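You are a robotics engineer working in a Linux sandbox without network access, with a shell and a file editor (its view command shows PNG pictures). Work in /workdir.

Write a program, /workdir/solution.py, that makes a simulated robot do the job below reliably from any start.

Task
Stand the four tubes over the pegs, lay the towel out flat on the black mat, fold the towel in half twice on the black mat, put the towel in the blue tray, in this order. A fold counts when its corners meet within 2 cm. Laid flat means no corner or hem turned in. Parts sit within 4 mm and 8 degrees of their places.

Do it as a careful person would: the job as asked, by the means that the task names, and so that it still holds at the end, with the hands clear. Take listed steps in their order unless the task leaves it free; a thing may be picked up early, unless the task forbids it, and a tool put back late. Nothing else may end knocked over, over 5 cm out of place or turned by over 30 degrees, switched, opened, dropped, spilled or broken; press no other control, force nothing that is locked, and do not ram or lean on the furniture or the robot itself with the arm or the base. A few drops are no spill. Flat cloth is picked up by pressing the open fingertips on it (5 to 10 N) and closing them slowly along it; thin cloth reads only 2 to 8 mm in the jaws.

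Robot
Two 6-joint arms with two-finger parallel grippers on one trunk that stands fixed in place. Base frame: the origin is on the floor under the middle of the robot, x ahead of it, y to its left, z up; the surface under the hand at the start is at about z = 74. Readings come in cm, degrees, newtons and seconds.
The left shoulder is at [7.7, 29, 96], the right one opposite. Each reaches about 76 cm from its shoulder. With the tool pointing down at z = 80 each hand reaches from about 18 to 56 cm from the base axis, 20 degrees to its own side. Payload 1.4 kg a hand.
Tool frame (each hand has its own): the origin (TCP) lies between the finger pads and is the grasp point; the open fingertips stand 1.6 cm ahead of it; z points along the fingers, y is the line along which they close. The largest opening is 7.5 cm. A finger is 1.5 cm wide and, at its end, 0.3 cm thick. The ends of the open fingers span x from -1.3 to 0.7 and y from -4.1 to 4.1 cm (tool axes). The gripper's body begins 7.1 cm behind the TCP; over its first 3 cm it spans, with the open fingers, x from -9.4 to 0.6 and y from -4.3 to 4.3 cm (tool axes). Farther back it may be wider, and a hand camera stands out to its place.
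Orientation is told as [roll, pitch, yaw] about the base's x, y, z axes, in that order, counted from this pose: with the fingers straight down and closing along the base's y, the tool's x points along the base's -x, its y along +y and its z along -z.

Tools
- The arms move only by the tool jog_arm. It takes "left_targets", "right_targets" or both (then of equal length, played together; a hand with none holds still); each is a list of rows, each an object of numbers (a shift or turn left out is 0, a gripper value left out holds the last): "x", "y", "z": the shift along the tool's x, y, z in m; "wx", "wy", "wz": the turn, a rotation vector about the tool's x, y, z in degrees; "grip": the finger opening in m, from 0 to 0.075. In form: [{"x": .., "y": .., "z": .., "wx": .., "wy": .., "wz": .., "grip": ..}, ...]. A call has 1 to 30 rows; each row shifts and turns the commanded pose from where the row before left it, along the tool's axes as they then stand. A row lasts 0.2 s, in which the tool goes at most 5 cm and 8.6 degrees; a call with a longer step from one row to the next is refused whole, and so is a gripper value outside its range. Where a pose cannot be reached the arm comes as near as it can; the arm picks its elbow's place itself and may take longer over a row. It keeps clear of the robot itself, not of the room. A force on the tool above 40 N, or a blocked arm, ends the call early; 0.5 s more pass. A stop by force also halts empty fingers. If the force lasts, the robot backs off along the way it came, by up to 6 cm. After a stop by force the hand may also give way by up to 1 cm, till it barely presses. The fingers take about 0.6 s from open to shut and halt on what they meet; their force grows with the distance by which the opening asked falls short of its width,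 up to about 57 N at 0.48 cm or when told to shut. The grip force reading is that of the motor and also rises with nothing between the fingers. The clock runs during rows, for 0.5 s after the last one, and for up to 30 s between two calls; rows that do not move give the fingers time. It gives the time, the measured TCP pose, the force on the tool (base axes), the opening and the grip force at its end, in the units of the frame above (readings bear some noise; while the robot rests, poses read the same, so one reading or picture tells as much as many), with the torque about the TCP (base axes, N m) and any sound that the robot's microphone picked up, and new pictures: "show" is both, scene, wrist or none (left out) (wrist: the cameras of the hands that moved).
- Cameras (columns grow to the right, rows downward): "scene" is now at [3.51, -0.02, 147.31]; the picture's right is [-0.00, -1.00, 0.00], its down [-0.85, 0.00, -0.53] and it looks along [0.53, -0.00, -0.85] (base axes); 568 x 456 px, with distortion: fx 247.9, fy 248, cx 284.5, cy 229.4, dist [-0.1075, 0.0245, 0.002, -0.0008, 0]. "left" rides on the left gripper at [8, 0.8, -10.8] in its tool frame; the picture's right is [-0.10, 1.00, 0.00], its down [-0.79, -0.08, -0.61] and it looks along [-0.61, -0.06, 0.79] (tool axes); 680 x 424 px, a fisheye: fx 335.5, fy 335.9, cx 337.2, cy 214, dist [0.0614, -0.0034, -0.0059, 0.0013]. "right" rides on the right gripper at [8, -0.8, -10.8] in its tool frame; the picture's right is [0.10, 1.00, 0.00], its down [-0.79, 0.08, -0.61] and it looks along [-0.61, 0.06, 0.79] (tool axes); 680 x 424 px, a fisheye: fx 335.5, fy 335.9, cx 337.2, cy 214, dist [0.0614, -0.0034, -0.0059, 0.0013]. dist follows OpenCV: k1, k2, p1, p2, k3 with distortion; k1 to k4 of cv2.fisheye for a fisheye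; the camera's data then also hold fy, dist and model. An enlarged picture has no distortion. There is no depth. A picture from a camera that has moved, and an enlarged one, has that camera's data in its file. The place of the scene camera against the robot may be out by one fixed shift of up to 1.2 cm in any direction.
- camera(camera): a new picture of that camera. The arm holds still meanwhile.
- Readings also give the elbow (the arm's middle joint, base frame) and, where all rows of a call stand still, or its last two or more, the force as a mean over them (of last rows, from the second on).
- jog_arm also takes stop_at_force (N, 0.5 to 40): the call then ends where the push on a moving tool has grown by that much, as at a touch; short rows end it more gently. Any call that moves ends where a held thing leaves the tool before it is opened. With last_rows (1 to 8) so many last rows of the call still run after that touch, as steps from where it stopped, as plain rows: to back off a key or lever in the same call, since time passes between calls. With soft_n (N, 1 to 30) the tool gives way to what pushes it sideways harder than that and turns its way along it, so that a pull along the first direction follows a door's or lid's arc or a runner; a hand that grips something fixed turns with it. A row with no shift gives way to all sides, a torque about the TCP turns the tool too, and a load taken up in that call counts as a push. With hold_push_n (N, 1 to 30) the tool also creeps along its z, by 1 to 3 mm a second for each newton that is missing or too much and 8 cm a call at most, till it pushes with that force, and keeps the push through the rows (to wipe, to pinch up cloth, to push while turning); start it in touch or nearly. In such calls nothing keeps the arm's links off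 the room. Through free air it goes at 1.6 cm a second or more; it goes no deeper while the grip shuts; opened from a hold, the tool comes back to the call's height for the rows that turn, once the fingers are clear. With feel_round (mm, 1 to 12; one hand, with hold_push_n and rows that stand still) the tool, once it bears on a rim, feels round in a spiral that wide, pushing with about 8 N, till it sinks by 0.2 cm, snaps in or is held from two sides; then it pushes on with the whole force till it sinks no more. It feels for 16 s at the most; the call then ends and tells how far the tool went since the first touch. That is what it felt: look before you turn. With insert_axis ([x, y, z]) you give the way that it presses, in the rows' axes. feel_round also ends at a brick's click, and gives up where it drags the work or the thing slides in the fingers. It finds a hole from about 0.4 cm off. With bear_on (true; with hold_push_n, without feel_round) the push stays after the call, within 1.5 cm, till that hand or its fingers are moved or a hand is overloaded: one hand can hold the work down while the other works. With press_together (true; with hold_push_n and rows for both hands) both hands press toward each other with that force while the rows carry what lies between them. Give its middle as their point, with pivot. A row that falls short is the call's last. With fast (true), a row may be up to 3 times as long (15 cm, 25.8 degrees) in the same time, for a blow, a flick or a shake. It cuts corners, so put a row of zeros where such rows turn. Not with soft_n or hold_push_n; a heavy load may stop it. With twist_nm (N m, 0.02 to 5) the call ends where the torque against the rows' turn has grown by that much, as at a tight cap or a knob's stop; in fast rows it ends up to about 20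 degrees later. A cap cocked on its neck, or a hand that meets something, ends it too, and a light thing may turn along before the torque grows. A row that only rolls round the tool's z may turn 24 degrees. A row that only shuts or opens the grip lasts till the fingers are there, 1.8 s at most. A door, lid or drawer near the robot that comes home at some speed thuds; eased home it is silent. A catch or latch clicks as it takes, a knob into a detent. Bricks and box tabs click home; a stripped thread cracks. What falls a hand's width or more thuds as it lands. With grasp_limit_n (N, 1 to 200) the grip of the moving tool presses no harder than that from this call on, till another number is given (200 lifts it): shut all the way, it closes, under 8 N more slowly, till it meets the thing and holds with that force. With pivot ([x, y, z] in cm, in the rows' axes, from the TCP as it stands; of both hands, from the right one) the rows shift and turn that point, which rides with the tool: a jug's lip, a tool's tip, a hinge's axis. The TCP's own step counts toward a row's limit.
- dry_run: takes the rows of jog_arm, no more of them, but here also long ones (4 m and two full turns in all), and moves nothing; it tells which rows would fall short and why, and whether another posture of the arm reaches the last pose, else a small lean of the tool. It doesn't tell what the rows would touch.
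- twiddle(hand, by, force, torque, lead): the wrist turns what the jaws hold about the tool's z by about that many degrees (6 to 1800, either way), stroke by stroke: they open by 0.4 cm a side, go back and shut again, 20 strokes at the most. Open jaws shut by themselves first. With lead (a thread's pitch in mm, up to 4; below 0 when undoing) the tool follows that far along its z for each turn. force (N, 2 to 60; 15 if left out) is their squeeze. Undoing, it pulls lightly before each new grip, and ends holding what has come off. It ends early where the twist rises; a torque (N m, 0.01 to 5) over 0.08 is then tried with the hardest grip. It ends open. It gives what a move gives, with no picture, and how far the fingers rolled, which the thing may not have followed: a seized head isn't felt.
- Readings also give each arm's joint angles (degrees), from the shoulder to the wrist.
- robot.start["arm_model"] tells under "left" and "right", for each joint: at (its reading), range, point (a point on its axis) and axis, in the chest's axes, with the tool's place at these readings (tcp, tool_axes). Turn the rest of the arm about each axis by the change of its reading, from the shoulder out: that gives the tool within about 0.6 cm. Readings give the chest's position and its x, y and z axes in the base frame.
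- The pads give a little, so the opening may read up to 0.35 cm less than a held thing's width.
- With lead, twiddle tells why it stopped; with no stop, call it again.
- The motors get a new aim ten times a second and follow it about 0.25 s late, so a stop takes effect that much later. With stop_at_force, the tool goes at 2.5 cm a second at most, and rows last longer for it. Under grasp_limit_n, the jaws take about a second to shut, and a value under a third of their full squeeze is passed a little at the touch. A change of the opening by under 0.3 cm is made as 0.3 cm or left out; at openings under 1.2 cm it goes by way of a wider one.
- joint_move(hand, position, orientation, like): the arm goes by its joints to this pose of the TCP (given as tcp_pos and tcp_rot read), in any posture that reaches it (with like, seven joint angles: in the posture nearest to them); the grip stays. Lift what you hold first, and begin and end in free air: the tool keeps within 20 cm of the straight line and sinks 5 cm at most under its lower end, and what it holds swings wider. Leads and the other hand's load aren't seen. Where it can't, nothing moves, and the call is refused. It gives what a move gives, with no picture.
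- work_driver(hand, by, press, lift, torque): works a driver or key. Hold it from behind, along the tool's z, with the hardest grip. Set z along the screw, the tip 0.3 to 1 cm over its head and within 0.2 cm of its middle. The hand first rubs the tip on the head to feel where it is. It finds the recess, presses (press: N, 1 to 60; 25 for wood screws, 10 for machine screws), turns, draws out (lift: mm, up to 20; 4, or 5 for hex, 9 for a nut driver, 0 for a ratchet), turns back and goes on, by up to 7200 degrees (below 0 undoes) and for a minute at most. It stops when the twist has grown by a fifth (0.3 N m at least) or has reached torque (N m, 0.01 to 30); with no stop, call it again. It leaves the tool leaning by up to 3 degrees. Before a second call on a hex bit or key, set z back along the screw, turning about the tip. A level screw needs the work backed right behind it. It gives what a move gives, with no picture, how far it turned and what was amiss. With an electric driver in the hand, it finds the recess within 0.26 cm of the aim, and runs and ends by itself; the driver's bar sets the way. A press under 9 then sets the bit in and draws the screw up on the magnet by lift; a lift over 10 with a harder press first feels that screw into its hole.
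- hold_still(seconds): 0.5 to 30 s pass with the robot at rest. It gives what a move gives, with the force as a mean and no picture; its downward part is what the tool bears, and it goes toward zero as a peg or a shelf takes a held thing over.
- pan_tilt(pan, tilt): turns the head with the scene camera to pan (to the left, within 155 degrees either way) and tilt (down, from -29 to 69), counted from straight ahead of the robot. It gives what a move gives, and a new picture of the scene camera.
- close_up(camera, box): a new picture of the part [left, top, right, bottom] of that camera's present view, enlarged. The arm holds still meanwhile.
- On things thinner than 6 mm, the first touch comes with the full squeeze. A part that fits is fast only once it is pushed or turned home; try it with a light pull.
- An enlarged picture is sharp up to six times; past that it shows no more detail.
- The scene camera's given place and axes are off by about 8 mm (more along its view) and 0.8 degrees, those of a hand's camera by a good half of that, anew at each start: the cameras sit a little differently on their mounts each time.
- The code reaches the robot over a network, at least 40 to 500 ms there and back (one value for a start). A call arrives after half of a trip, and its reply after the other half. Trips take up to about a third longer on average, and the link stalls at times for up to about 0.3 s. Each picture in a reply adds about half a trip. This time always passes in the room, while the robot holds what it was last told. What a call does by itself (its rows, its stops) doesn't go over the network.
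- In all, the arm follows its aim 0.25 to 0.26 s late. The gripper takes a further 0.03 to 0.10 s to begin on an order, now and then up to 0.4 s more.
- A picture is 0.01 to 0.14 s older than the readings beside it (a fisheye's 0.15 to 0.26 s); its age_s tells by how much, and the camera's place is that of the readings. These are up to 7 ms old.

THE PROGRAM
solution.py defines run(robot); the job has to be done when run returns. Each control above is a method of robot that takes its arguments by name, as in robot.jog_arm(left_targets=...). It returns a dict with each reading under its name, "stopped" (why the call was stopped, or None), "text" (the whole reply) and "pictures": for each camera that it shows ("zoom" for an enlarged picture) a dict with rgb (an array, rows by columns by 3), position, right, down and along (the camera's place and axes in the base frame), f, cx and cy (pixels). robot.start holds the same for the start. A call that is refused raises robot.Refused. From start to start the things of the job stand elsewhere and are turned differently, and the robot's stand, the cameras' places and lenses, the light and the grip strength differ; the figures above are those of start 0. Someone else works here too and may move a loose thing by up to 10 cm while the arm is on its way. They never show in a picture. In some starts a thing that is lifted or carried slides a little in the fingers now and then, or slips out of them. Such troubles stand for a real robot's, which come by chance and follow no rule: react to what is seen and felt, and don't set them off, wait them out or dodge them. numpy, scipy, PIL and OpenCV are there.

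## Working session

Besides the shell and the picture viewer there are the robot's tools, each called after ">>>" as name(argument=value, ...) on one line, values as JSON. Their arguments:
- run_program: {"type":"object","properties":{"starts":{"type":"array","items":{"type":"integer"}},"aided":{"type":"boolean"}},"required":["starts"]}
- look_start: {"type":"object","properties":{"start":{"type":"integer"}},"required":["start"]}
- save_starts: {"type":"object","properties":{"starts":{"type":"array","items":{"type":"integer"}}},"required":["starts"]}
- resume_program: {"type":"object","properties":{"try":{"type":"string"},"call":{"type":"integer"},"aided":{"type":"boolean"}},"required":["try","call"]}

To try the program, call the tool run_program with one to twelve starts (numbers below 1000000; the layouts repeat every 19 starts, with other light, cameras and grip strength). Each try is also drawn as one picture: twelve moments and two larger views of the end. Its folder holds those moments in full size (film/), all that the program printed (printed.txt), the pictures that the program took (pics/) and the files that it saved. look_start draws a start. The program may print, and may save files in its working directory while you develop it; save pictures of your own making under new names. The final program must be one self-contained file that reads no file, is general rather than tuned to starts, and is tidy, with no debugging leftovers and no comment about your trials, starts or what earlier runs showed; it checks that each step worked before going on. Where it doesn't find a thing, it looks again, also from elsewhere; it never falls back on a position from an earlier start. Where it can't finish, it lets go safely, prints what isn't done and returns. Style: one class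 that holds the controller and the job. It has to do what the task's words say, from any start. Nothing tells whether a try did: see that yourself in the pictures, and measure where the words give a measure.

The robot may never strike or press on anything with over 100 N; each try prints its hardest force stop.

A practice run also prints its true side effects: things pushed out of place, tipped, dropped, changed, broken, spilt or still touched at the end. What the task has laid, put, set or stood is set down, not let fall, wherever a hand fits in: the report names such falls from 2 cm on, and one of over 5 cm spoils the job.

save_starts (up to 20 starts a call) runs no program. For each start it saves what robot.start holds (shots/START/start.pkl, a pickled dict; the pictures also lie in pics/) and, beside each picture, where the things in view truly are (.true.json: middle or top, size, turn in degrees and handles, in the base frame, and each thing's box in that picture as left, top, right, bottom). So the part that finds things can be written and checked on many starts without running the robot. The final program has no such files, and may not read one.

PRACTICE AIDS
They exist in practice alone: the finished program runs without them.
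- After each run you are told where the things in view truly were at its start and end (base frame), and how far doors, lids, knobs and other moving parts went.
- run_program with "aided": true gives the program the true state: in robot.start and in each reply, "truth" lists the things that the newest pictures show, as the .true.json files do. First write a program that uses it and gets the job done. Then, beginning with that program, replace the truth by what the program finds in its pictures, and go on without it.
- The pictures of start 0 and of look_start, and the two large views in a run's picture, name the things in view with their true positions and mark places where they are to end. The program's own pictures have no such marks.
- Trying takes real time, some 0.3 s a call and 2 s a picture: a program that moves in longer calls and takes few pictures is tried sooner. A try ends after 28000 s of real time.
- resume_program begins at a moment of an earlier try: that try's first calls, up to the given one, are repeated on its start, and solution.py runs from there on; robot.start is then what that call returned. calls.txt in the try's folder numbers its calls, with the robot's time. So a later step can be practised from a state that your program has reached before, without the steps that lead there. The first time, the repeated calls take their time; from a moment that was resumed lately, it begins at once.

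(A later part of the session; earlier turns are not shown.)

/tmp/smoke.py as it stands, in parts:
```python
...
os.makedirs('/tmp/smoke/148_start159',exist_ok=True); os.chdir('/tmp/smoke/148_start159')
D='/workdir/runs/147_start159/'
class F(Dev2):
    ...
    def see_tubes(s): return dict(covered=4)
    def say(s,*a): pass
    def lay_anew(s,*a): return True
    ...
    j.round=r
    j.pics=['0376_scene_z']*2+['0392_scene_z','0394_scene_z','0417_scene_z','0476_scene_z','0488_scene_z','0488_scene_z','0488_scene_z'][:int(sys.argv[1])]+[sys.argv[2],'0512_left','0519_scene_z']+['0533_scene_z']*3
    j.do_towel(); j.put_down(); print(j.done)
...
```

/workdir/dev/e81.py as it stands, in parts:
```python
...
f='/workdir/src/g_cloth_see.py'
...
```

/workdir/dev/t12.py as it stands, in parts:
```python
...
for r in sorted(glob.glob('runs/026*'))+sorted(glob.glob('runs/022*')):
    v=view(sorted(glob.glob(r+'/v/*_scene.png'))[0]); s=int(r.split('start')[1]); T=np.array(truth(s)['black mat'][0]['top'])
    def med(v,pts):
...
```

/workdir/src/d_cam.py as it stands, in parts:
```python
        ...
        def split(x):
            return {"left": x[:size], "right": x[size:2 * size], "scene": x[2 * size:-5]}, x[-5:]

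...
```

```bash
cd /workdir; grep "REC\|DRAG" /tmp/smoke/148_start159/log.txt | cut -c1-500; sed -i "s/\[:int(sys.argv\[1\])\]/[:8]/" /tmp/smoke.py; python3 /tmp/smoke.py 5 0497_scene 2>&1 | cut -c1-330 | head -60
```

```text
[376 t=715.1 rt=0] REC {"tag": "flat", "round": 0, "P": {"stroker": "right"}, "pic": "0376_scene_z", "L": [[29.42, -13.81, 75.2], [54.92, -14.6, 74.8], [54.64, 18.5, 74.8], [29.54, 19.29, 74.8]], "F": [[29.39, 19.3, 74.3], [29.17, -13.91, 74.3], [54.71, 18.49, 74.3], [54.72, -14.53, 74.3]], "m": [2.4, 3.35, 1.55, 2.4], "missing": [0.33, 0.46, -0.15, -0.18]}
[376 t=715.1 rt=2] REC {"tag": "fold1", "round": 0, "P": {"stroker": "right"}, "pic": "0417_scene_z", "L": [[29.22, -13.91, 74.6], [29.62, -14.61, 75.4], [28.54, 18.59, 74.7], [29.34, 19.49, 74.4]], "tips": [[28.53, 18.66, 74.3], [29.57, -14.29, 74.3]], "off": [[-0.08, -0.11, 0.0], [-0.07, -0.11, 0.0]], "area": 440.22}
[376 t=715.1 rt=2] REC {"tag": "fold2", "round": 0, "P": {"stroker": "right"}, "pic": "0476_scene_z", "L": [[29.22, -14.01, 74.4], [29.12, -15.01, 74.7], [28.82, -14.51, 75.4], [30.42, -13.21, 75.2]], "c": [[30.16, -13.26, 75.0], [29.12, -14.81, 75.0], [29.22, -14.91, 75.0]], "hidden": [[29.14, -13.73, 74.3], [29.27, -14.69, 74.3]], "uneven": 0.68, "area": 219.34, "apart": 1.9}
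[376 t=715.1 rt=2] DRAG fold2 {'right': ([32.7, -10.8, 75.0], [-1.0, -0.9, 0.0])}
[376 t=715.1 rt=2] REC {"tag": "fold2", "round": 0, "P": {"stroker": "right"}, "pic": "0488_scene_z", "L": [[29.22, -14.01, 74.4], [29.22, -15.11, 74.7], [29.22, -15.01, 75.3], [31.52, -14.42, 75.0]], "c": [[31.19, -14.7, 75.0], [29.32, -14.91, 75.0], [29.42, -15.01, 75.0]], "hidden": [[29.14, -13.73, 74.3], [29.27, -14.69, 74.3]], "uneven": 0.38, "area": 217.5, "apart": 2.27}
[376 t=715.1 rt=2] DRAG fold2 {'right': ([33.7, -12.2, 75.0], [-1.9, 0.5, 0.0])}
[376 t=715.1 rt=2] REC {"tag": "fold2", "round": 0, "P": {"stroker": "right"}, "pic": "0497_scene", "L": [[29.22, -14.01, 74.4], [29.22, -15.11, 74.7], [29.22, -14.91, 75.3], [31.52, -14.32, 75.0]], "c": [[34.44, -14.71, 75.0], [29.22, -14.81, 75.0]], "hidden": [[29.14, -13.73, 74.3], [29.27, -14.69, 74.3]], "uneven": 2.1, "area": 220.86, "apart": 5.38}
look scene 0376_scene_z
look scene 0376_scene_z
look scene 0392_scene_z
look scene 0394_scene_z
look scene 0417_scene_z
look scene 0476_scene_z
look scene 0488_scene_z
look scene 0488_scene_z
look scene 0488_scene_z
beginning anew with the towel: the corners of the twice folded towel do not meet
look scene 0497_scene
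look scene 0512_left
look scene 0519_scene_z
look scene 0533_scene_z
look scene 0533_scene_z
look scene 0533_scene_z
Traceback (most recent call last):
  File "/tmp/smoke.py", line 20, in <module>
    j.do_towel(); j.put_down(); print(j.done)
    ~~~~~~~~~~^^
  File "<string>", line 1750, in do_towel
  File "<string>", line 102, in spread_towel
  File "<string>", line 1543, in spread_towel
  File "<string>", line 113, in see_towel
  File "<string>", line 54, in see_towel
  File "<string>", line 1127, in see_towel
  File "<string>", line 528, in close_look
  File "/tmp/smoke.py", line 12, in look
    n=s.pics.pop(0); v=view(D+'v/'+n+'.png'); s.last=n; s.now['truth']=v['truth']; print('look',camera,n); return v
IndexError: pop from empty list
```

```bash
cd /workdir; python3 - <<'EOF'
import re,glob,json
D='runs/147_start157/'
P={}
for l in open(D+'log.txt'):
    if ' REC ' in l:
        x=json.loads(l.split(' REC ')[1]); 
        if x['round']==0: P.setdefault(x['tag'],[]).append(x['pic'][2:])
sc=[f.split('/')[-1][:-4] for f in sorted(glob.glob(D+'v/*_scene.png'))][-1]
seq=P['flat']*2+P['base']+P['fold1']+P['fold2']+P['fold21']+[sc]+P['held']+P['tray']*4
s=open('/tmp/smoke.py').read().replace('147_start159','147_start157')
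s=re.sub(r"j.pics=\[.*","j.pics="+repr(seq),s); open('/tmp/smoke.py','w').write(s); print(seq)
EOF
python3 /tmp/smoke.py 2>&1 | cut -c1-260 | head -90
```

```text
['0507_scene_z', '0507_scene_z', '0521_scene_z', '0523_scene_z', '0547_scene_z', '0594_scene_z', '0608_scene_z', '0617_scene', '0630_left', '0636_scene_z', '0636_scene_z', '0636_scene_z', '0636_scene_z']
look scene 0507_scene_z
look scene 0507_scene_z
look scene 0521_scene_z
look scene 0523_scene_z
look scene 0547_scene_z
look scene 0594_scene_z
look scene 0608_scene_z
look scene 0617_scene
look scene 0630_left
look scene 0636_scene_z
look scene 0636_scene_z
look scene 0636_scene_z
look scene 0636_scene_z
Traceback (most recent call last):
  File "/tmp/smoke.py", line 20, in <module>
    j.do_towel(); j.put_down(); print(j.done)
    ~~~~~~~~~~^^
  File "<string>", line 1750, in do_towel
  File "<string>", line 102, in spread_towel
  File "<string>", line 1543, in spread_towel
  File "<string>", line 113, in see_towel
  File "<string>", line 54, in see_towel
  File "<string>", line 1127, in see_towel
  File "<string>", line 528, in close_look
  File "/tmp/smoke.py", line 12, in look
    n=s.pics.pop(0); v=view(D+'v/'+n+'.png'); s.last=n; s.now['truth']=v['truth']; print('look',camera,n); return v
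IndexError: pop from empty list
```

```bash
cd /workdir; cut -c1-420 /tmp/smoke/148_start159/log.txt | head -40
```

```text
[507 t=970.7 rt=0] shot 0507_scene_z see [[53.1, -18.6, 74.4], [53.7, 14.4, 75.2], [29.5, 16.4, 75.6], [27.6, -16.4, 74.9]] 1.0 [33.02 24.3  32.87 25.52]
[507 t=970.7 rt=0] corners 867 [([27.6, -16.9], np.float64(0.7), np.float64(0.4)), ([54.0, 15.2], np.float64(0.7), np.float64(0.3)), ([53.4, -18.7], np.float64(0.9), np.float64(0.3)), ([28.6, 17.0], np.float64(2.2), np.float64(0.8))]
[507 t=970.7 rt=0] shot 0507_scene_z see [[53.1, -18.6, 74.4], [53.7, 14.4, 75.2], [29.5, 16.4, 75.6], [27.6, -16.4, 74.9]] 1.0 [33.02 24.3  32.87 25.52]
[507 t=970.7 rt=0] corners 867 [([27.6, -16.9], np.float64(0.7), np.float64(0.4)), ([54.0, 15.2], np.float64(0.7), np.float64(0.3)), ([53.4, -18.7], np.float64(0.9), np.float64(0.3)), ([28.6, 17.0], np.float64(2.2), np.float64(0.8))]
[507 t=970.7 rt=0] SLIDE see smooth left [31.2 13.7 74.3] room 5.8 way [-1.4  1.4  0.1] went [-1.4  1.4  0.1] elbow 129
[507 t=970.7 rt=0] shot 0521_scene_z see [[50.8, -18.0, 75.8], [52.3, 13.8, 77.6], [30.3, 16.8, 75.6], [27.6, -16.2, 74.9]] 0.95 [31.9  22.32 33.13 23.2 ]
[507 t=970.7 rt=0] corners 851 [([27.5, -16.7], np.float64(0.8), np.float64(0.3)), ([29.4, 17.2], np.float64(1.3), np.float64(0.7)), ([54.7, 10.7], np.float64(2.3), np.float64(0.6))]
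[507 t=970.7 rt=0] shot 0523_scene_z see [[40.6, -17.5, 82.4], [41.4, 14.4, 84.2], [30.3, 16.8, 75.6], [27.6, -16.2, 74.9]] 0.62 [31.97 14.26 33.13 14.99]
[507 t=970.7 rt=0] corners 609 [([27.5, -16.7], np.float64(0.6), np.float64(0.3)), ([29.5, 17.2], np.float64(1.5), np.float64(0.7)), ([45.7, 16.4], np.float64(1.8), np.float64(-0.4))]
[507 t=970.7 rt=0] shot 0547_scene_z see [[27.5, -17.3, 75.3], [28.3, 15.9, 75.0], [29.4, 17.1, 75.0], [27.5, -16.3, 75.0]] 0.51 [33.22  1.63 33.47  1.04]
[507 t=970.7 rt=0] corners 453 [([27.5, -17.3], np.float64(1.2), np.float64(0.4)), ([28.4, 17.3], np.float64(1.4), np.float64(1.0))]
[507 t=970.7 rt=1] shot 0594_scene_z see [[27.3, -17.3, 75.1], [26.9, -16.1, 75.0], [27.3, -16.1, 75.2], [27.4, -16.4, 74.8]] 0.27 [1.27 0.45 0.51 0.95]
[507 t=970.7 rt=1] corners 221 [([27.0, -17.5], np.float64(1.0), np.float64(0.5))]
[507 t=970.7 rt=1] shot 0608_scene_z see [[27.6, -17.6, 74.9], [27.1, -16.5, 75.0], [27.8, -16.8, 75.2], [27.4, -16.3, 74.8]] 0.26 [1.17 0.79 0.75 1.31]
[507 t=970.7 rt=1] corners 220 [([27.3, -17.4], np.float64(0.9), np.float64(0.4))]
[507 t=970.7 rt=1] shot 0617_scene see [[27.6, -17.6, 74.9], [27.1, -16.5, 74.9], [27.7, -16.8, 75.1], [27.4, -16.4, 74.7]] 0.26 [1.17 0.7  0.64 1.22]
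[507 t=970.7 rt=1] corners 221 [([27.4, -17.5], np.float64(0.8), np.float64(0.3))]
[507 t=970.7 rt=1] shot 0630_left see [[24.4, 0.4, 75.1], [23.8, 1.5, 75.0], [24.4, 1.4, 75.2], [24.1, 1.6, 74.8]] 0.22 [1.26 0.64 0.54 1.27]
[507 t=970.7 rt=1] corners 191 [([24.1, 0.1], np.float64(1.1), np.float64(0.5)), ([20.9, 14.8], np.float64(1.9), np.float64(-0.2))]
[507 t=970.7 rt=1] shot 0636_scene_z see [[23.0, 24.7, 75.1], [22.6, 25.6, 75.2], [23.1, 25.4, 75.3], [23.0, 25.9, 74.9]] 0.26 [1.08 0.59 0.65 1.22]
[507 t=970.7 rt=1] corners 75 []
[507 t=970.7 rt=1] shot 0636_scene_z see [[23.0, 24.7, 75.1], [22.6, 25.6, 75.2], [23.1, 25.4, 75.3], [23.0, 25.9, 74.9]] 0.26 [1.08 0.59 0.65 1.22]
[507 t=970.7 rt=1] corners 75 []
[507 t=970.7 rt=1] shot 0636_scene_z see [[23.0, 24.7, 75.1], [22.6, 25.6, 75.2], [23.1, 25.4, 75.3], [23.0, 25.9, 74.9]] 0.26 [1.08 0.59 0.65 1.22]
[507 t=970.7 rt=1] corners 75 []
[507 t=970.7 rt=1] shot 0636_scene_z see [[23.0, 24.7, 75.1], [22.6, 25.6, 75.2], [23.1, 25.4, 75.3], [23.0, 25.9, 74.9]] 0.26 [1.08 0.59 0.65 1.22]
[507 t=970.7 rt=1] corners 75 []
```

```bash
cd /workdir; sed -i "s/j.pics=\['0507_scene_z', /j.pics=['0507_scene_z','0507_scene_z', /; s/    def say(s,\*a): pass/    def say(s,*a): pass\n    def lies_flat(s,*a): return True/" /tmp/smoke.py; python3 /tmp/smoke.py 2>&1 | grep -v " corners \| shot " | cut -c1-300 | head -90
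```

```text
look scene 0507_scene_z
look scene 0507_scene_z
look scene 0507_scene_z
look scene 0521_scene_z
look scene 0523_scene_z
look scene 0547_scene_z
look scene 0594_scene_z
look scene 0608_scene_z
look left 0617_scene
look left 0630_left
look scene 0636_scene_z
4
look scene 0507_scene_z
look scene 0507_scene_z
look scene 0507_scene_z
look scene 0521_scene_z
look scene 0523_scene_z
look scene 0547_scene_z
look scene 0594_scene_z
look scene 0608_scene_z
look left 0617_scene
look left 0630_left
look scene 0636_scene_z
4
[507 t=970.7 rt=0] SLIDE see smooth left [31.2 13.7 74.3] room 5.8 way [-1.4  1.4  0.1] went [-1.4  1.4  0.1] elbow 129
[507 t=970.7 rt=0] REC {"tag": "flat", "round": 0, "P": {"stroker": "right"}, "pic": "0507_scene_z", "L": [[27.64, -16.41, 74.9], [53.06, -18.59, 74.4], [53.68, 14.41, 75.2], [29.46, 16.41, 75.6]], "F": [[28.18, 16.74, 74.3], [27.55, -16.88, 74.3], [54.02, 15.26, 74.3], [52.96, -18.05, 74.3]], "m": 
[507 t=970.7 rt=0] SAVED flat0
[507 t=970.7 rt=0] SLIDE fold1 gather left [53.1 13.8 74.3] room 5.8 way [-1.5  0.1  0. ] went [-1.5  0.1 -0. ] elbow 61
[507 t=970.7 rt=0] SLIDE fold1 gather right [ 52.1 -16.5  74.3] room 3.7 way [-1.5  0.1  0. ] went [-1.5  0.1  0. ] elbow 61
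[507 t=970.7 rt=2] SLIDE fold1 smooth left [31.6 13.4 74.5] room 6.1 way [-1.4  1.4  0.1] went [-1.4  1.4  0.1] elbow 127
[507 t=970.7 rt=2] SLIDE fold1 smooth right [ 31.  -14.   74.5] room 5.7 way [-1.4 -1.4  0.1] went [-1.4 -1.4  0.1] elbow 126
[507 t=970.7 rt=2] REC {"tag": "fold1", "round": 0, "P": {"stroker": "right"}, "pic": "0547_scene_z", "L": [[27.54, -16.31, 75.0], [27.55, -17.31, 75.3], [28.27, 15.9, 75.0], [29.36, 17.1, 75.0]], "tips": [[28.34, 16.17, 74.3], [27.75, -17.09, 74.3]], "off": [[-0.2, -0.23, 0.0], [-0.19, -0.08, -0.0]
[507 t=970.7 rt=2] SAVED fold10
[507 t=970.7 rt=2] SLIDE fold2 gather left [35.6 15.3 74.4] room 6.6 way [-0.1 -1.8  0. ] went [-0.1 -1.8  0. ] elbow 111
[507 t=970.7 rt=2] SLIDE fold2 smooth right [ 34.2 -11.8  74.7] room 6.1 way [-0.2 -3.4  0.2] went [-0.2 -3.4  0.2] elbow 109
[507 t=970.7 rt=2] SLIDE fold2 smooth right [ 29.8 -12.8  74.8] room 3.3 way [-1.3 -2.4  0.2] went [-1.3 -2.3  0.2] elbow 126
[507 t=970.7 rt=2] FOLD2 True
[507 t=970.7 rt=2] REC {"tag": "fold2", "round": 0, "P": {"stroker": "right"}, "pic": "0594_scene_z", "L": [[27.44, -16.41, 74.8], [27.35, -17.31, 75.1], [26.94, -16.12, 75.0], [27.34, -16.11, 75.2]], "c": [[27.33, -16.29, 75.0], [27.43, -17.37, 75.0], [26.93, -16.17, 75.0], [27.53, -17.47, 75.0]], 
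[507 t=970.7 rt=2] SAVED fold20
[507 t=971.7 rt=3] SLIDE fold2 gather left [35.4 -1.  74.8] room 6.4 way [-0.  -0.8  0. ] went [-0.  -0.8  0. ] elbow 103
[507 t=972.7 rt=4] TRAYPOS [29.8  32.98 74.4 ] [29.62 32.81 74.4 ] (array([-7.7, -8. ,  0.7]), array([5.8, 9.6, 0.7]))
[507 t=972.7 rt=4] REC {"tag": "tray", "round": 0, "P": {"stroker": "right"}, "pic": "0636_scene_z", "L": [[22.98, 25.85, 74.9], [22.99, 24.65, 75.1], [22.58, 25.65, 75.2], [23.09, 25.35, 75.3]], "c": [[23.06, 25.8, 75.1], [22.9, 25.08, 75.1], [23.0, 24.98, 75.1]], "hidden": [], "uneven": 0.54, "are
[507 t=972.7 rt=4] SAVED tray0
[507 t=972.7 rt=4] BLOCKED None
[507 t=972.7 rt=4] SLIDE see smooth left [31.2 13.7 74.3] room 5.8 way [-1.4  1.4  0.1] went [-1.4  1.4  0.1] elbow 129
[507 t=972.7 rt=4] REC {"tag": "flat", "round": 1, "P": {"stroker": "left"}, "pic": "0507_scene_z", "L": [[27.64, -16.41, 74.9], [53.06, -18.59, 74.4], [53.68, 14.41, 75.2], [29.46, 16.41, 75.6]], "F": [[28.18, 16.74, 74.3], [27.55, -16.88, 74.3], [54.02, 15.26, 74.3], [52.96, -18.05, 74.3]], "m": [
[507 
```

>>> run_program(starts=[168,169,170,171,172,173,174,175,176,177,178,179], aided=true)

```text
start 168: the program ran to its end; ended at 2511 s after 1248 calls; force stops 0; side effects: none; picture: runs/148_start168/film.png
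truly, at the start (base frame, cm): peg drainer middle [50.9, -25.7, 76.5], turned 89.0 degrees; rinsed tube middle [31.3, -28.6, 77.3], turned -176.0 degrees; rinsed tube middle [24.1, -24.3, 77.3], turned -8.0 degrees; rinsed tube middle [31.9, -22.6, 77.3], turned 89.0 degrees; rinsed tube middle [40.3, -33.5, 77.3], turned -150.0 degrees; towel middle [51.8, 36.5, 75.9], its own corners [[47.5, 42.1, 77.2], [46.2, 27.9, 74.5], [59.6, 27.6, 74.5], [59.3, 44.6, 74.8]], 30% lying open; black mat top [38.0, 3.5, 74.3], turned -90.0 degrees; tray top [28.0, 38.1, 74.4], turned -83.0 degrees; blue tray middle [28.0, 38.1, 75.1], turned -83.0 degrees; low tub middle [52.2, 36.4, 76.0], turned -90.0 degrees
truly, at the end (base frame, cm): peg drainer middle [50.9, -25.7, 76.5], turned 89.0 degrees; rinsed tube middle [47.9, -22.8, 78.7], turned 145.0 degrees; rinsed tube middle [47.7, -28.7, 78.7], turned -149.0 degrees; rinsed tube middle [53.8, -28.8, 78.7], turned 99.0 degrees; rinsed tube middle [53.9, -22.8, 78.7], turned -140.0 degrees; towel middle [33.4, -5.7, 74.9], its own corners [[26.9, -13.9, 74.9], [26.0, -12.7, 74.4], [27.6, -12.6, 75.3], [27.9, -13.2, 74.5]], 27% lying open; black mat top [38.0, 3.5, 74.3], turned -90.0 degrees; tray top [28.0, 38.1, 74.4], turned -83.0 degrees; blue tray middle [28.0, 38.1, 75.1], turned -83.0 degrees; low tub middle [52.2, 36.4, 76.0], turned -90.0 degrees
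while spreading the towel: stopped in row 4 (right hand): the held thing left the tool; the commanded pose is now the measured one
beginning anew with the towel: the corners of the twice folded towel do not meet
while spreading the towel: stopped in row 9 (right hand): the held thing left the tool; the commanded pose is now the measured one
beginning anew with the towel: the corners of the twice folded towel do not meet
gave up: dev abort; not done: lay the towel out flat, fold it twice, put it in the tray

start 169: the program ran to its end; ended at 929 s after 642 calls; force stops 0; side effects: none; picture: runs/148_start169/film.png
truly, at the start (base frame, cm): peg drainer middle [56.6, -33.3, 76.5], turned -2.0 degrees; rinsed tube middle [31.7, -38.7, 77.3], turned 162.0 degrees; rinsed tube middle [37.4, -39.0, 77.3], turned -5.0 degrees; rinsed tube middle [36.3, -32.9, 77.3], turned -143.0 degrees; rinsed tube middle [33.6, -27.7, 77.3], turned -156.0 degrees; towel middle [67.8, 32.2, 75.9], its own corners [[65.3, 38.7, 77.2], [60.1, 25.4, 74.5], [72.9, 21.4, 74.5], [77.3, 37.9, 74.8]], 31% lying open; black mat top [48.0, -1.5, 74.3], turned -90.0 degrees; tray top [40.6, 34.6, 74.4], turned -92.0 degrees; blue tray middle [40.6, 34.6, 75.1], turned -92.0 degrees
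truly, at the end (base frame, cm): peg drainer middle [56.6, -33.3, 76.5], turned -2.0 degrees; rinsed tube middle [53.8, -30.3, 78.7], turned 172.0 degrees; rinsed tube middle [53.6, -36.3, 78.7], turned 5.0 degrees; rinsed tube middle [59.8, -30.5, 78.7], turned -163.0 degrees; rinsed tube middle [59.7, -36.4, 78.7], turned -115.0 degrees; towel middle [40.6, 32.5, 74.9], its own corners [[35.5, 24.6, 75.9], [35.4, 24.2, 74.5], [35.7, 24.1, 74.5], [34.7, 24.9, 75.8]], 28% lying open; black mat top [48.0, -1.5, 74.3], turned -90.0 degrees; tray top [40.6, 34.5, 74.4], turned -92.0 degrees; blue tray middle [40.6, 34.5, 75.1], turned -92.0 degrees
done

start 170: the program ran to its end; ended at 1762 s after 1056 calls; force stops 0; side effects: none; picture: runs/148_start170/film.png
truly, at the start (base frame, cm): peg drainer middle [53.9, -27.7, 76.5], turned 34.0 degrees; rinsed tube middle [31.3, -23.7, 77.3], turned -152.0 degrees; rinsed tube middle [32.9, -32.2, 77.3], turned 153.0 degrees; rinsed tube middle [26.1, -24.4, 77.3], turned -16.0 degrees; rinsed tube middle [38.4, -25.4, 77.3], turned -179.0 degrees; towel middle [51.0, 38.1, 75.9], its own corners [[45.5, 42.5, 77.2], [47.6, 28.4, 74.5], [60.7, 31.1, 74.5], [56.4, 47.7, 74.8]], 31% lying open; black mat top [38.0, 3.5, 74.3], turned -90.0 degrees; tray top [29.7, 39.5, 74.4], turned -89.0 degrees; blue tray middle [29.7, 39.5, 75.1], turned -89.0 degrees; low tub middle [51.4, 38.0, 76.0], turned -77.0 degrees
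truly, at the end (base frame, cm): peg drainer middle [53.9, -27.7, 76.5], turned 34.0 degrees; rinsed tube middle [53.2, -31.9, 78.7], turned -143.0 degrees; rinsed tube middle [54.8, -23.6, 78.7], turned 154.0 degrees; rinsed tube middle [49.7, -26.9, 78.7], turned -66.0 degrees; rinsed tube middle [58.2, -28.5, 78.7], turned 167.0 degrees; towel middle [30.9, 38.7, 75.0], its own corners [[26.4, 29.2, 74.6], [27.6, 31.3, 74.9], [25.6, 30.1, 75.9], [26.1, 30.5, 74.6]], 26% lying open; black mat top [38.0, 3.5, 74.3], turned -90.0 degrees; tray top [29.7, 39.5, 74.4], turned -89.0 degrees; blue tray middle [29.7, 39.5, 75.1], turned -89.0 degrees; low tub middle [51.4, 38.0, 76.0], turned -77.0 degrees
while spreading the towel: stopped in row 4 (left hand): the held thing left the tool; the commanded pose is now the measured one
while spreading the towel: stopped in row 1 (left hand): the arm was blocked (forearm on the other arm); the commanded pose is now the measured one
beginning anew with the towel: the fingers got no hold of the folded towel
done

start 171: the program ran to its end; ended at 1294 s after 794 calls; force stops 0; side effects: none; picture: runs/148_start171/film.png
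truly, at the start (base frame, cm): peg drainer middle [66.3, -32.8, 76.5], turned 90.0 degrees; rinsed tube middle [45.4, -31.3, 77.3], turned -108.0 degrees; rinsed tube middle [31.6, -30.6, 77.3], turned 51.0 degrees; rinsed tube middle [37.0, -29.9, 77.3], turned -127.0 degrees; rinsed tube middle [47.9, -38.4, 77.3], turned 74.0 degrees; towel middle [62.6, 33.7, 75.9], its own corners [[57.6, 38.6, 77.2], [58.4, 24.4, 74.5], [71.7, 26.0, 74.5], [68.9, 42.9, 74.8]], 31% lying open; black mat top [48.0, -1.5, 74.3], turned -90.0 degrees; tray top [38.8, 33.5, 74.4], turned -94.0 degrees; blue tray middle [38.8, 33.5, 75.1], turned -94.0 degrees; low tub middle [63.0, 33.6, 76.0], turned -82.0 degrees
truly, at the end (base frame, cm): peg drainer middle [66.3, -32.8, 76.5], turned 90.0 degrees; rinsed tube middle [63.4, -35.7, 78.7], turned -79.0 degrees; rinsed tube middle [63.5, -29.7, 78.7], turned 1.0 degrees; rinsed tube middle [69.2, -29.7, 78.7], turned -129.0 degrees; rinsed tube middle [69.4, -35.9, 78.7], turned 64.0 degrees; towel middle [39.3, 34.2, 74.9], its own corners [[32.9, 25.8, 75.2], [32.7, 26.5, 75.2], [33.3, 26.5, 75.9], [33.3, 26.7, 74.8]], 27% lying open; black mat top [48.0, -1.5, 74.3], turned -90.0 degrees; tray top [38.8, 33.5, 74.4], turned -94.0 degrees; blue tray middle [38.8, 33.5, 75.1], turned -94.0 degrees
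while spreading the towel: stopped in row 4 (right hand): the held thing left the tool; the commanded pose is now the measured one
done

start 172: the program ran to its end; ended at 1187 s after 773 calls; force stops 0; side effects: none; picture: runs/148_start172/film.png
truly, at the start (base frame, cm): peg drainer middle [68.2, -32.3, 76.5], turned -11.0 degrees; rinsed tube middle [46.2, -39.5, 77.3], turned 118.0 degrees; rinsed tube middle [52.4, -36.0, 77.3], turned 145.0 degrees; rinsed tube middle [30.0, -38.7, 77.3], turned -11.0 degrees; rinsed tube middle [38.3, -31.7, 77.3], turned 26.0 degrees; towel middle [61.9, 27.5, 75.9], its own corners [[57.2, 32.6, 77.2], [57.3, 18.4, 74.5], [70.6, 19.3, 74.5], [68.7, 36.3, 74.8]], 31% lying open; black mat top [43.0, -6.5, 74.3], turned -90.0 degrees; tray top [34.4, 28.4, 74.4], turned -92.0 degrees; blue tray middle [34.4, 28.4, 75.1], turned -92.0 degrees
truly, at the end (base frame, cm): peg drainer middle [68.2, -32.4, 76.5], turned -11.0 degrees; rinsed tube middle [70.7, -36.0, 78.7], turned 166.0 degrees; rinsed tube middle [65.8, -29.0, 78.7], turned 153.0 degrees; rinsed tube middle [64.5, -34.8, 78.7], turned 38.0 degrees; rinsed tube middle [71.7, -30.0, 78.7], turned 16.0 degrees; towel middle [35.0, 29.3, 74.9], its own corners [[28.3, 21.1, 75.2], [28.7, 22.3, 74.7], [28.7, 21.6, 75.0], [28.8, 21.3, 75.3]], 26% lying open; black mat top [43.0, -6.5, 74.3], turned -90.0 degrees; tray top [34.4, 28.4, 74.4], turned -92.0 degrees; blue tray middle [34.4, 28.4, 75.1], turned -92.0 degrees
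beginning anew with the towel: the corners of the twice folded towel do not meet
done

start 173: the program ran to its end; ended at 2568 s after 1301 calls; force stops 1, the hardest at 40 N; side effects: none; picture: runs/148_start173/film.png
truly, at the start (base frame, cm): peg drainer middle [73.7, -27.7, 76.5], turned 117.0 degrees; rinsed tube middle [43.6, -26.2, 77.3], turned -38.0 degrees; rinsed tube middle [42.5, -32.7, 77.3], turned 111.0 degrees; rinsed tube middle [42.1, -38.9, 77.3], turned 159.0 degrees; rinsed tube middle [30.5, -29.0, 77.3], turned 176.0 degrees; towel middle [66.2, 34.8, 75.9], its own corners [[62.0, 40.4, 77.2], [60.7, 26.2, 74.5], [74.0, 25.8, 74.5], [73.8, 42.9, 74.8]], 30% lying open; black mat top [48.0, -1.5, 74.3], turned -90.0 degrees; tray top [38.2, 33.1, 74.4], turned -96.0 degrees; blue tray middle [38.2, 33.1, 75.1], turned -96.0 degrees
truly, at the end (base frame, cm): peg drainer middle [71.3, -27.9, 76.5], turned 119.0 degrees; rinsed tube middle [70.3, -32.0, 78.7], turned -16.0 degrees; rinsed tube middle [72.6, -23.8, 78.7], turned 113.0 degrees; rinsed tube middle [75.4, -29.1, 78.7], turned 167.0 degrees; rinsed tube middle [67.2, -26.7, 78.7], turned 106.0 degrees; towel middle [36.9, -8.1, 74.9], its own corners [[32.8, -15.6, 75.2], [30.7, -16.0, 74.4], [31.2, -16.3, 74.9], [30.6, -16.2, 75.1]], 27% lying open; black mat top [48.0, -1.5, 74.3], turned -90.0 degrees; tray top [37.8, 33.9, 74.4], turned -96.0 degrees; blue tray middle [37.8, 33.9, 75.1], turned -96.0 degrees
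while spreading the towel: stopped in row 3 (right hand): the force on the tool passed its limit at 40 N (the readings are from after the stop); the commanded pose is now the measured one
beginning anew with the towel: the corners of the twice folded towel do not meet
beginning anew with the towel: the corners of the twice folded towel do not meet
while spreading the towel: stopped in row 4 (left hand): the held thing left the tool; the commanded pose is now the measured one
beginning anew with the towel: the corners of the twice folded towel do not meet
gave up: dev abort; not done: lay the towel out flat, fold it twice, put it in the tray

start 174: the program ran to its end; ended at 807 s after 501 calls; force stops 0; side effects: none; picture: runs/148_start174/film.png
truly, at the start (base frame, cm): peg drainer middle [62.3, -29.4, 76.5], turned 109.0 degrees; rinsed tube middle [26.5, -30.2, 77.3], turned -111.0 degrees; rinsed tube middle [50.4, -34.0, 77.3], turned -137.0 degrees; rinsed tube middle [28.7, -37.2, 77.3], turned -163.0 degrees; rinsed tube middle [37.0, -30.3, 77.3], turned -27.0 degrees; towel middle [59.8, 31.7, 75.9], its own corners [[55.1, 36.9, 77.2], [55.0, 22.7, 74.5], [68.4, 23.4, 74.5], [66.7, 40.4, 74.8]], 31% lying open; black mat top [43.0, -1.5, 74.3], turned -90.0 degrees; tray top [35.1, 34.4, 74.4], turned -94.0 degrees; blue tray middle [35.1, 34.4, 75.1], turned -94.0 degrees
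truly, at the end (base frame, cm): peg drainer middle [62.3, -29.4, 76.5], turned 109.0 degrees; rinsed tube middle [58.5, -27.4, 78.7], turned 150.0 degrees; rinsed tube middle [66.1, -31.1, 78.7], turned -157.0 degrees; rinsed tube middle [60.4, -33.0, 78.7], turned -97.0 degrees; rinsed tube middle [64.2, -25.5, 78.7], turned -27.0 degrees; towel middle [36.0, 34.7, 74.9], its own corners [[29.8, 26.7, 75.2], [29.6, 26.9, 75.2], [28.8, 27.5, 75.4], [29.7, 27.1, 74.9]], 27% lying open; black mat top [43.0, -1.5, 74.3], turned -90.0 degrees; tray top [35.1, 34.4, 74.4], turned -94.0 degrees; blue tray middle [35.1, 34.4, 75.1], turned -94.0 degrees
while spreading the towel: stopped in row 4 (left hand): the held thing left the tool; the commanded pose is now the measured one
done

start 175: the program ran to its end; ended at 1653 s after 916 calls; force stops 1, the hardest at 48 N; side effects: none; picture: runs/148_start175/film.png
truly, at the start (base frame, cm): peg drainer middle [63.6, -32.5, 76.5], turned -160.0 degrees; rinsed tube middle [37.7, -28.7, 77.3], turned -114.0 degrees; rinsed tube middle [40.4, -36.9, 77.3], turned -152.0 degrees; rinsed tube middle [31.5, -26.7, 77.3], turned 82.0 degrees; rinsed tube middle [44.2, -30.6, 77.3], turned -131.0 degrees; towel middle [67.6, 33.4, 75.9], its own corners [[61.5, 36.8, 77.2], [66.0, 23.3, 74.5], [78.4, 28.3, 74.5], [71.3, 43.8, 74.8]], 31% lying open; black mat top [48.0, -1.5, 74.3], turned -90.0 degrees; tray top [38.7, 33.2, 74.4], turned -87.0 degrees; blue tray middle [38.7, 33.2, 75.1], turned -87.0 degrees
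truly, at the end (base frame, cm): peg drainer middle [63.6, -32.5, 76.5], turned -160.0 degrees; rinsed tube middle [65.4, -28.6, 78.7], turned -154.0 degrees; rinsed tube middle [67.3, -34.2, 78.7], turned -122.0 degrees; rinsed tube middle [59.9, -30.6, 78.7], turned 23.0 degrees; rinsed tube middle [61.8, -36.3, 78.7], turned -141.0 degrees; towel middle [37.6, 34.9, 74.9], its own corners [[30.4, 27.3, 75.6], [30.6, 28.7, 74.7], [30.2, 28.4, 74.8], [30.6, 27.4, 74.5]], 27% lying open; black mat top [48.0, -1.5, 74.3], turned -90.0 degrees; tray top [37.6, 34.1, 74.4], turned -93.0 degrees; blue tray middle [37.6, 34.1, 75.1], turned -93.0 degrees
while spreading the towel: stopped in row 5 (left hand): the held thing left the tool; the commanded pose is now the measured one
while spreading the towel: a pose was out of reach
while spreading the towel: stopped in row 8 (left hand): the arm was blocked (arm near the other arm); the commanded pose is now the measured one
while spreading the towel: stopped in row 4 (left hand): the force on the tool passed its limit at 48 N (the readings are from after the stop); the commanded pose is now the measured one
done

start 176: the program ran to its end; ended at 1162 s after 572 calls; force stops 0; side effects: none; picture: runs/148_start176/film.png
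truly, at the start (base frame, cm): peg drainer middle [61.4, -31.0, 76.5], turned 39.0 degrees; rinsed tube middle [26.8, -35.4, 77.3], turned -153.0 degrees; rinsed tube middle [48.8, -40.6, 77.3], turned -3.0 degrees; rinsed tube middle [33.9, -38.5, 77.3], turned -41.0 degrees; rinsed tube middle [30.0, -28.8, 77.3], turned 94.0 degrees; towel middle [50.3, 35.4, 75.9], its own corners [[46.2, 41.1, 77.2], [44.5, 27.0, 74.5], [57.9, 26.2, 74.5], [58.1, 43.3, 74.8]], 31% lying open; black mat top [38.0, -1.5, 74.3], turned -90.0 degrees; tray top [30.3, 32.6, 74.4], turned -93.0 degrees; blue tray middle [30.3, 32.6, 75.1], turned -93.0 degrees; low tub middle [50.7, 35.3, 76.0], turned -92.0 degrees
truly, at the end (base frame, cm): peg drainer middle [61.4, -31.0, 76.5], turned 39.0 degrees; rinsed tube middle [57.2, -30.7, 78.7], turned -75.0 degrees; rinsed tube middle [65.5, -31.4, 78.7], turned 38.0 degrees; rinsed tube middle [61.7, -26.9, 78.7], turned -19.0 degrees; rinsed tube middle [61.1, -35.3, 78.7], turned 55.0 degrees; towel middle [30.3, 32.5, 74.9], its own corners [[24.5, 23.5, 74.8], [23.6, 24.7, 74.5], [23.9, 24.9, 75.3], [25.0, 24.6, 74.6]], 27% lying open; black mat top [38.0, -1.5, 74.3], turned -90.0 degrees; tray top [30.2, 32.9, 74.4], turned -93.0 degrees; blue tray middle [30.2, 32.9, 75.1], turned -93.0 degrees; low tub middle [50.7, 35.3, 76.0], turned -92.0 degrees
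done

start 177: the program ran to its end; ended at 891 s after 504 calls; force stops 0; side effects: none; picture: runs/148_start177/film.png
truly, at the start (base frame, cm): peg drainer middle [62.3, -33.4, 76.5], turned 22.0 degrees; rinsed tube middle [40.8, -29.6, 77.3], turned 3.0 degrees; rinsed tube middle [49.6, -30.5, 77.3], turned 83.0 degrees; rinsed tube middle [30.8, -29.5, 77.3], turned -57.0 degrees; rinsed tube middle [38.0, -39.5, 77.3], turned 110.0 degrees; towel middle [61.9, 34.8, 75.9], its own corners [[56.7, 39.5, 77.2], [58.1, 25.3, 74.5], [71.3, 27.4, 74.5], [67.9, 44.1, 74.8]], 31% lying open; black mat top [48.0, -1.5, 74.3], turned -90.0 degrees; tray top [40.2, 32.9, 74.4], turned -90.0 degrees; blue tray middle [40.2, 32.9, 75.1], turned -90.0 degrees
truly, at the end (base frame, cm): peg drainer middle [62.3, -33.4, 76.5], turned 22.0 degrees; rinsed tube middle [60.8, -37.3, 78.7], turned -16.0 degrees; rinsed tube middle [64.0, -29.4, 78.7], turned 22.0 degrees; rinsed tube middle [58.6, -31.7, 78.7], turned -86.0 degrees; rinsed tube middle [66.4, -35.1, 78.7], turned 150.0 degrees; towel middle [41.1, 32.7, 74.9], its own corners [[35.2, 24.0, 75.6], [35.5, 24.4, 75.7], [35.2, 25.0, 76.4], [35.6, 24.8, 74.8]], 25% lying open; black mat top [48.0, -1.5, 74.3], turned -90.0 degrees; tray top [40.1, 33.1, 74.4], turned -91.0 degrees; blue tray middle [40.1, 33.1, 75.1], turned -91.0 degrees
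done

start 178: the program ran to its end; ended at 2307 s after 1328 calls; force stops 0; side effects: none; picture: runs/148_start178/film.png
truly, at the start (base frame, cm): peg drainer middle [55.0, -24.6, 76.5], turned -86.0 degrees; rinsed tube middle [61.5, -34.4, 77.3], turned -159.0 degrees; rinsed tube middle [44.9, -22.8, 77.3], turned 165.0 degrees; rinsed tube middle [37.8, -25.8, 77.3], turned -52.0 degrees; rinsed tube middle [35.7, -33.3, 77.3], turned -124.0 degrees; towel middle [55.4, 40.7, 75.9], its own corners [[50.9, 46.1, 77.2], [50.3, 31.8, 74.5], [63.6, 32.1, 74.5], [62.6, 49.1, 74.8]], 30% lying open; black mat top [43.0, 3.5, 74.3], turned -90.0 degrees; tray top [33.5, 39.2, 74.4], turned -93.0 degrees; blue tray middle [33.5, 39.2, 75.1], turned -93.0 degrees; low tub middle [55.8, 40.6, 76.0], turned -88.0 degrees
truly, at the end (base frame, cm): peg drainer middle [55.0, -24.6, 76.5], turned -86.0 degrees; rinsed tube middle [57.7, -21.5, 78.7], turned -151.0 degrees; rinsed tube middle [58.4, -27.3, 78.7], turned -126.0 degrees; rinsed tube middle [52.4, -27.8, 78.7], turned -61.0 degrees; rinsed tube middle [52.0, -21.9, 78.7], turned -103.0 degrees; towel middle [36.2, -0.5, 75.1], its own corners [[35.8, -7.1, 75.9], [49.8, 7.7, 74.4], [32.1, 17.7, 74.7], [37.3, -12.1, 74.4]], 46% lying open; black mat top [43.0, 3.5, 74.3], turned -90.0 degrees; tray top [33.5, 39.2, 74.4], turned -93.0 degrees; blue tray middle [33.5, 39.2, 75.1], turned -93.0 degrees; low tub middle [55.8, 40.6, 76.0], turned -88.0 degrees
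beginning anew with the towel: the corners of the twice folded towel do not meet
beginning anew with the towel: the corners of the twice folded towel do not meet
beginning anew with the towel: the corners of the twice folded towel do not meet
gave up: dev abort; not done: lay the towel out flat, fold it twice, put it in the tray

start 179: the program ran to its end; ended at 2361 s after 1177 calls; force stops 0; side effects: none; picture: runs/148_start179/film.png
truly, at the start (base frame, cm): peg drainer middle [56.8, -33.1, 76.5], turned -3.0 degrees; rinsed tube middle [21.6, -37.2, 77.3], turned 68.0 degrees; rinsed tube middle [35.2, -32.7, 77.3], turned -135.0 degrees; rinsed tube middle [22.6, -29.1, 77.3], turned -106.0 degrees; rinsed tube middle [28.1, -28.7, 77.3], turned -147.0 degrees; towel middle [57.5, 33.2, 75.9], its own corners [[52.4, 38.0, 77.2], [53.5, 23.8, 74.5], [66.7, 25.6, 74.5], [63.7, 42.4, 74.8]], 30% lying open; black mat top [38.0, -1.5, 74.3], turned -90.0 degrees; tray top [28.6, 34.4, 74.4], turned -86.0 degrees; blue tray middle [28.6, 34.4, 75.1], turned -86.0 degrees
truly, at the end (base frame, cm): peg drainer middle [56.8, -33.1, 76.5], turned -3.0 degrees; rinsed tube middle [54.2, -29.9, 78.7], turned 153.0 degrees; rinsed tube middle [59.8, -36.4, 78.7], turned -136.0 degrees; rinsed tube middle [53.6, -36.1, 78.7], turned 135.0 degrees; rinsed tube middle [60.0, -30.5, 78.7], turned -36.0 degrees; towel middle [40.3, 0.2, 74.5], its own corners [[54.1, 17.2, 74.8], [52.1, -16.2, 74.4], [27.0, -16.4, 74.4], [29.1, 16.5, 74.4]], 97% lying open; black mat top [38.0, -1.5, 74.3], turned -90.0 degrees; tray top [28.0, 35.4, 74.4], turned -89.0 degrees; blue tray middle [28.0, 35.4, 75.1], turned -89.0 degrees; low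 tub middle [58.0, 33.1, 76.0], turned -81.0 degrees
beginning anew with the towel: stopped in row 1 (left hand): the held thing left the tool; the commanded pose is now the measured one
beginning anew with the towel: the corners of the twice folded towel do not meet
beginning anew with the towel: the corners of the twice folded towel do not meet
while spreading the towel: stopped in row 12 (left hand): the arm was blocked (arm near the other arm); the commanded pose is now the measured one
gave up: dev abort; not done: lay the towel out flat, fold it twice, put it in the tray
```

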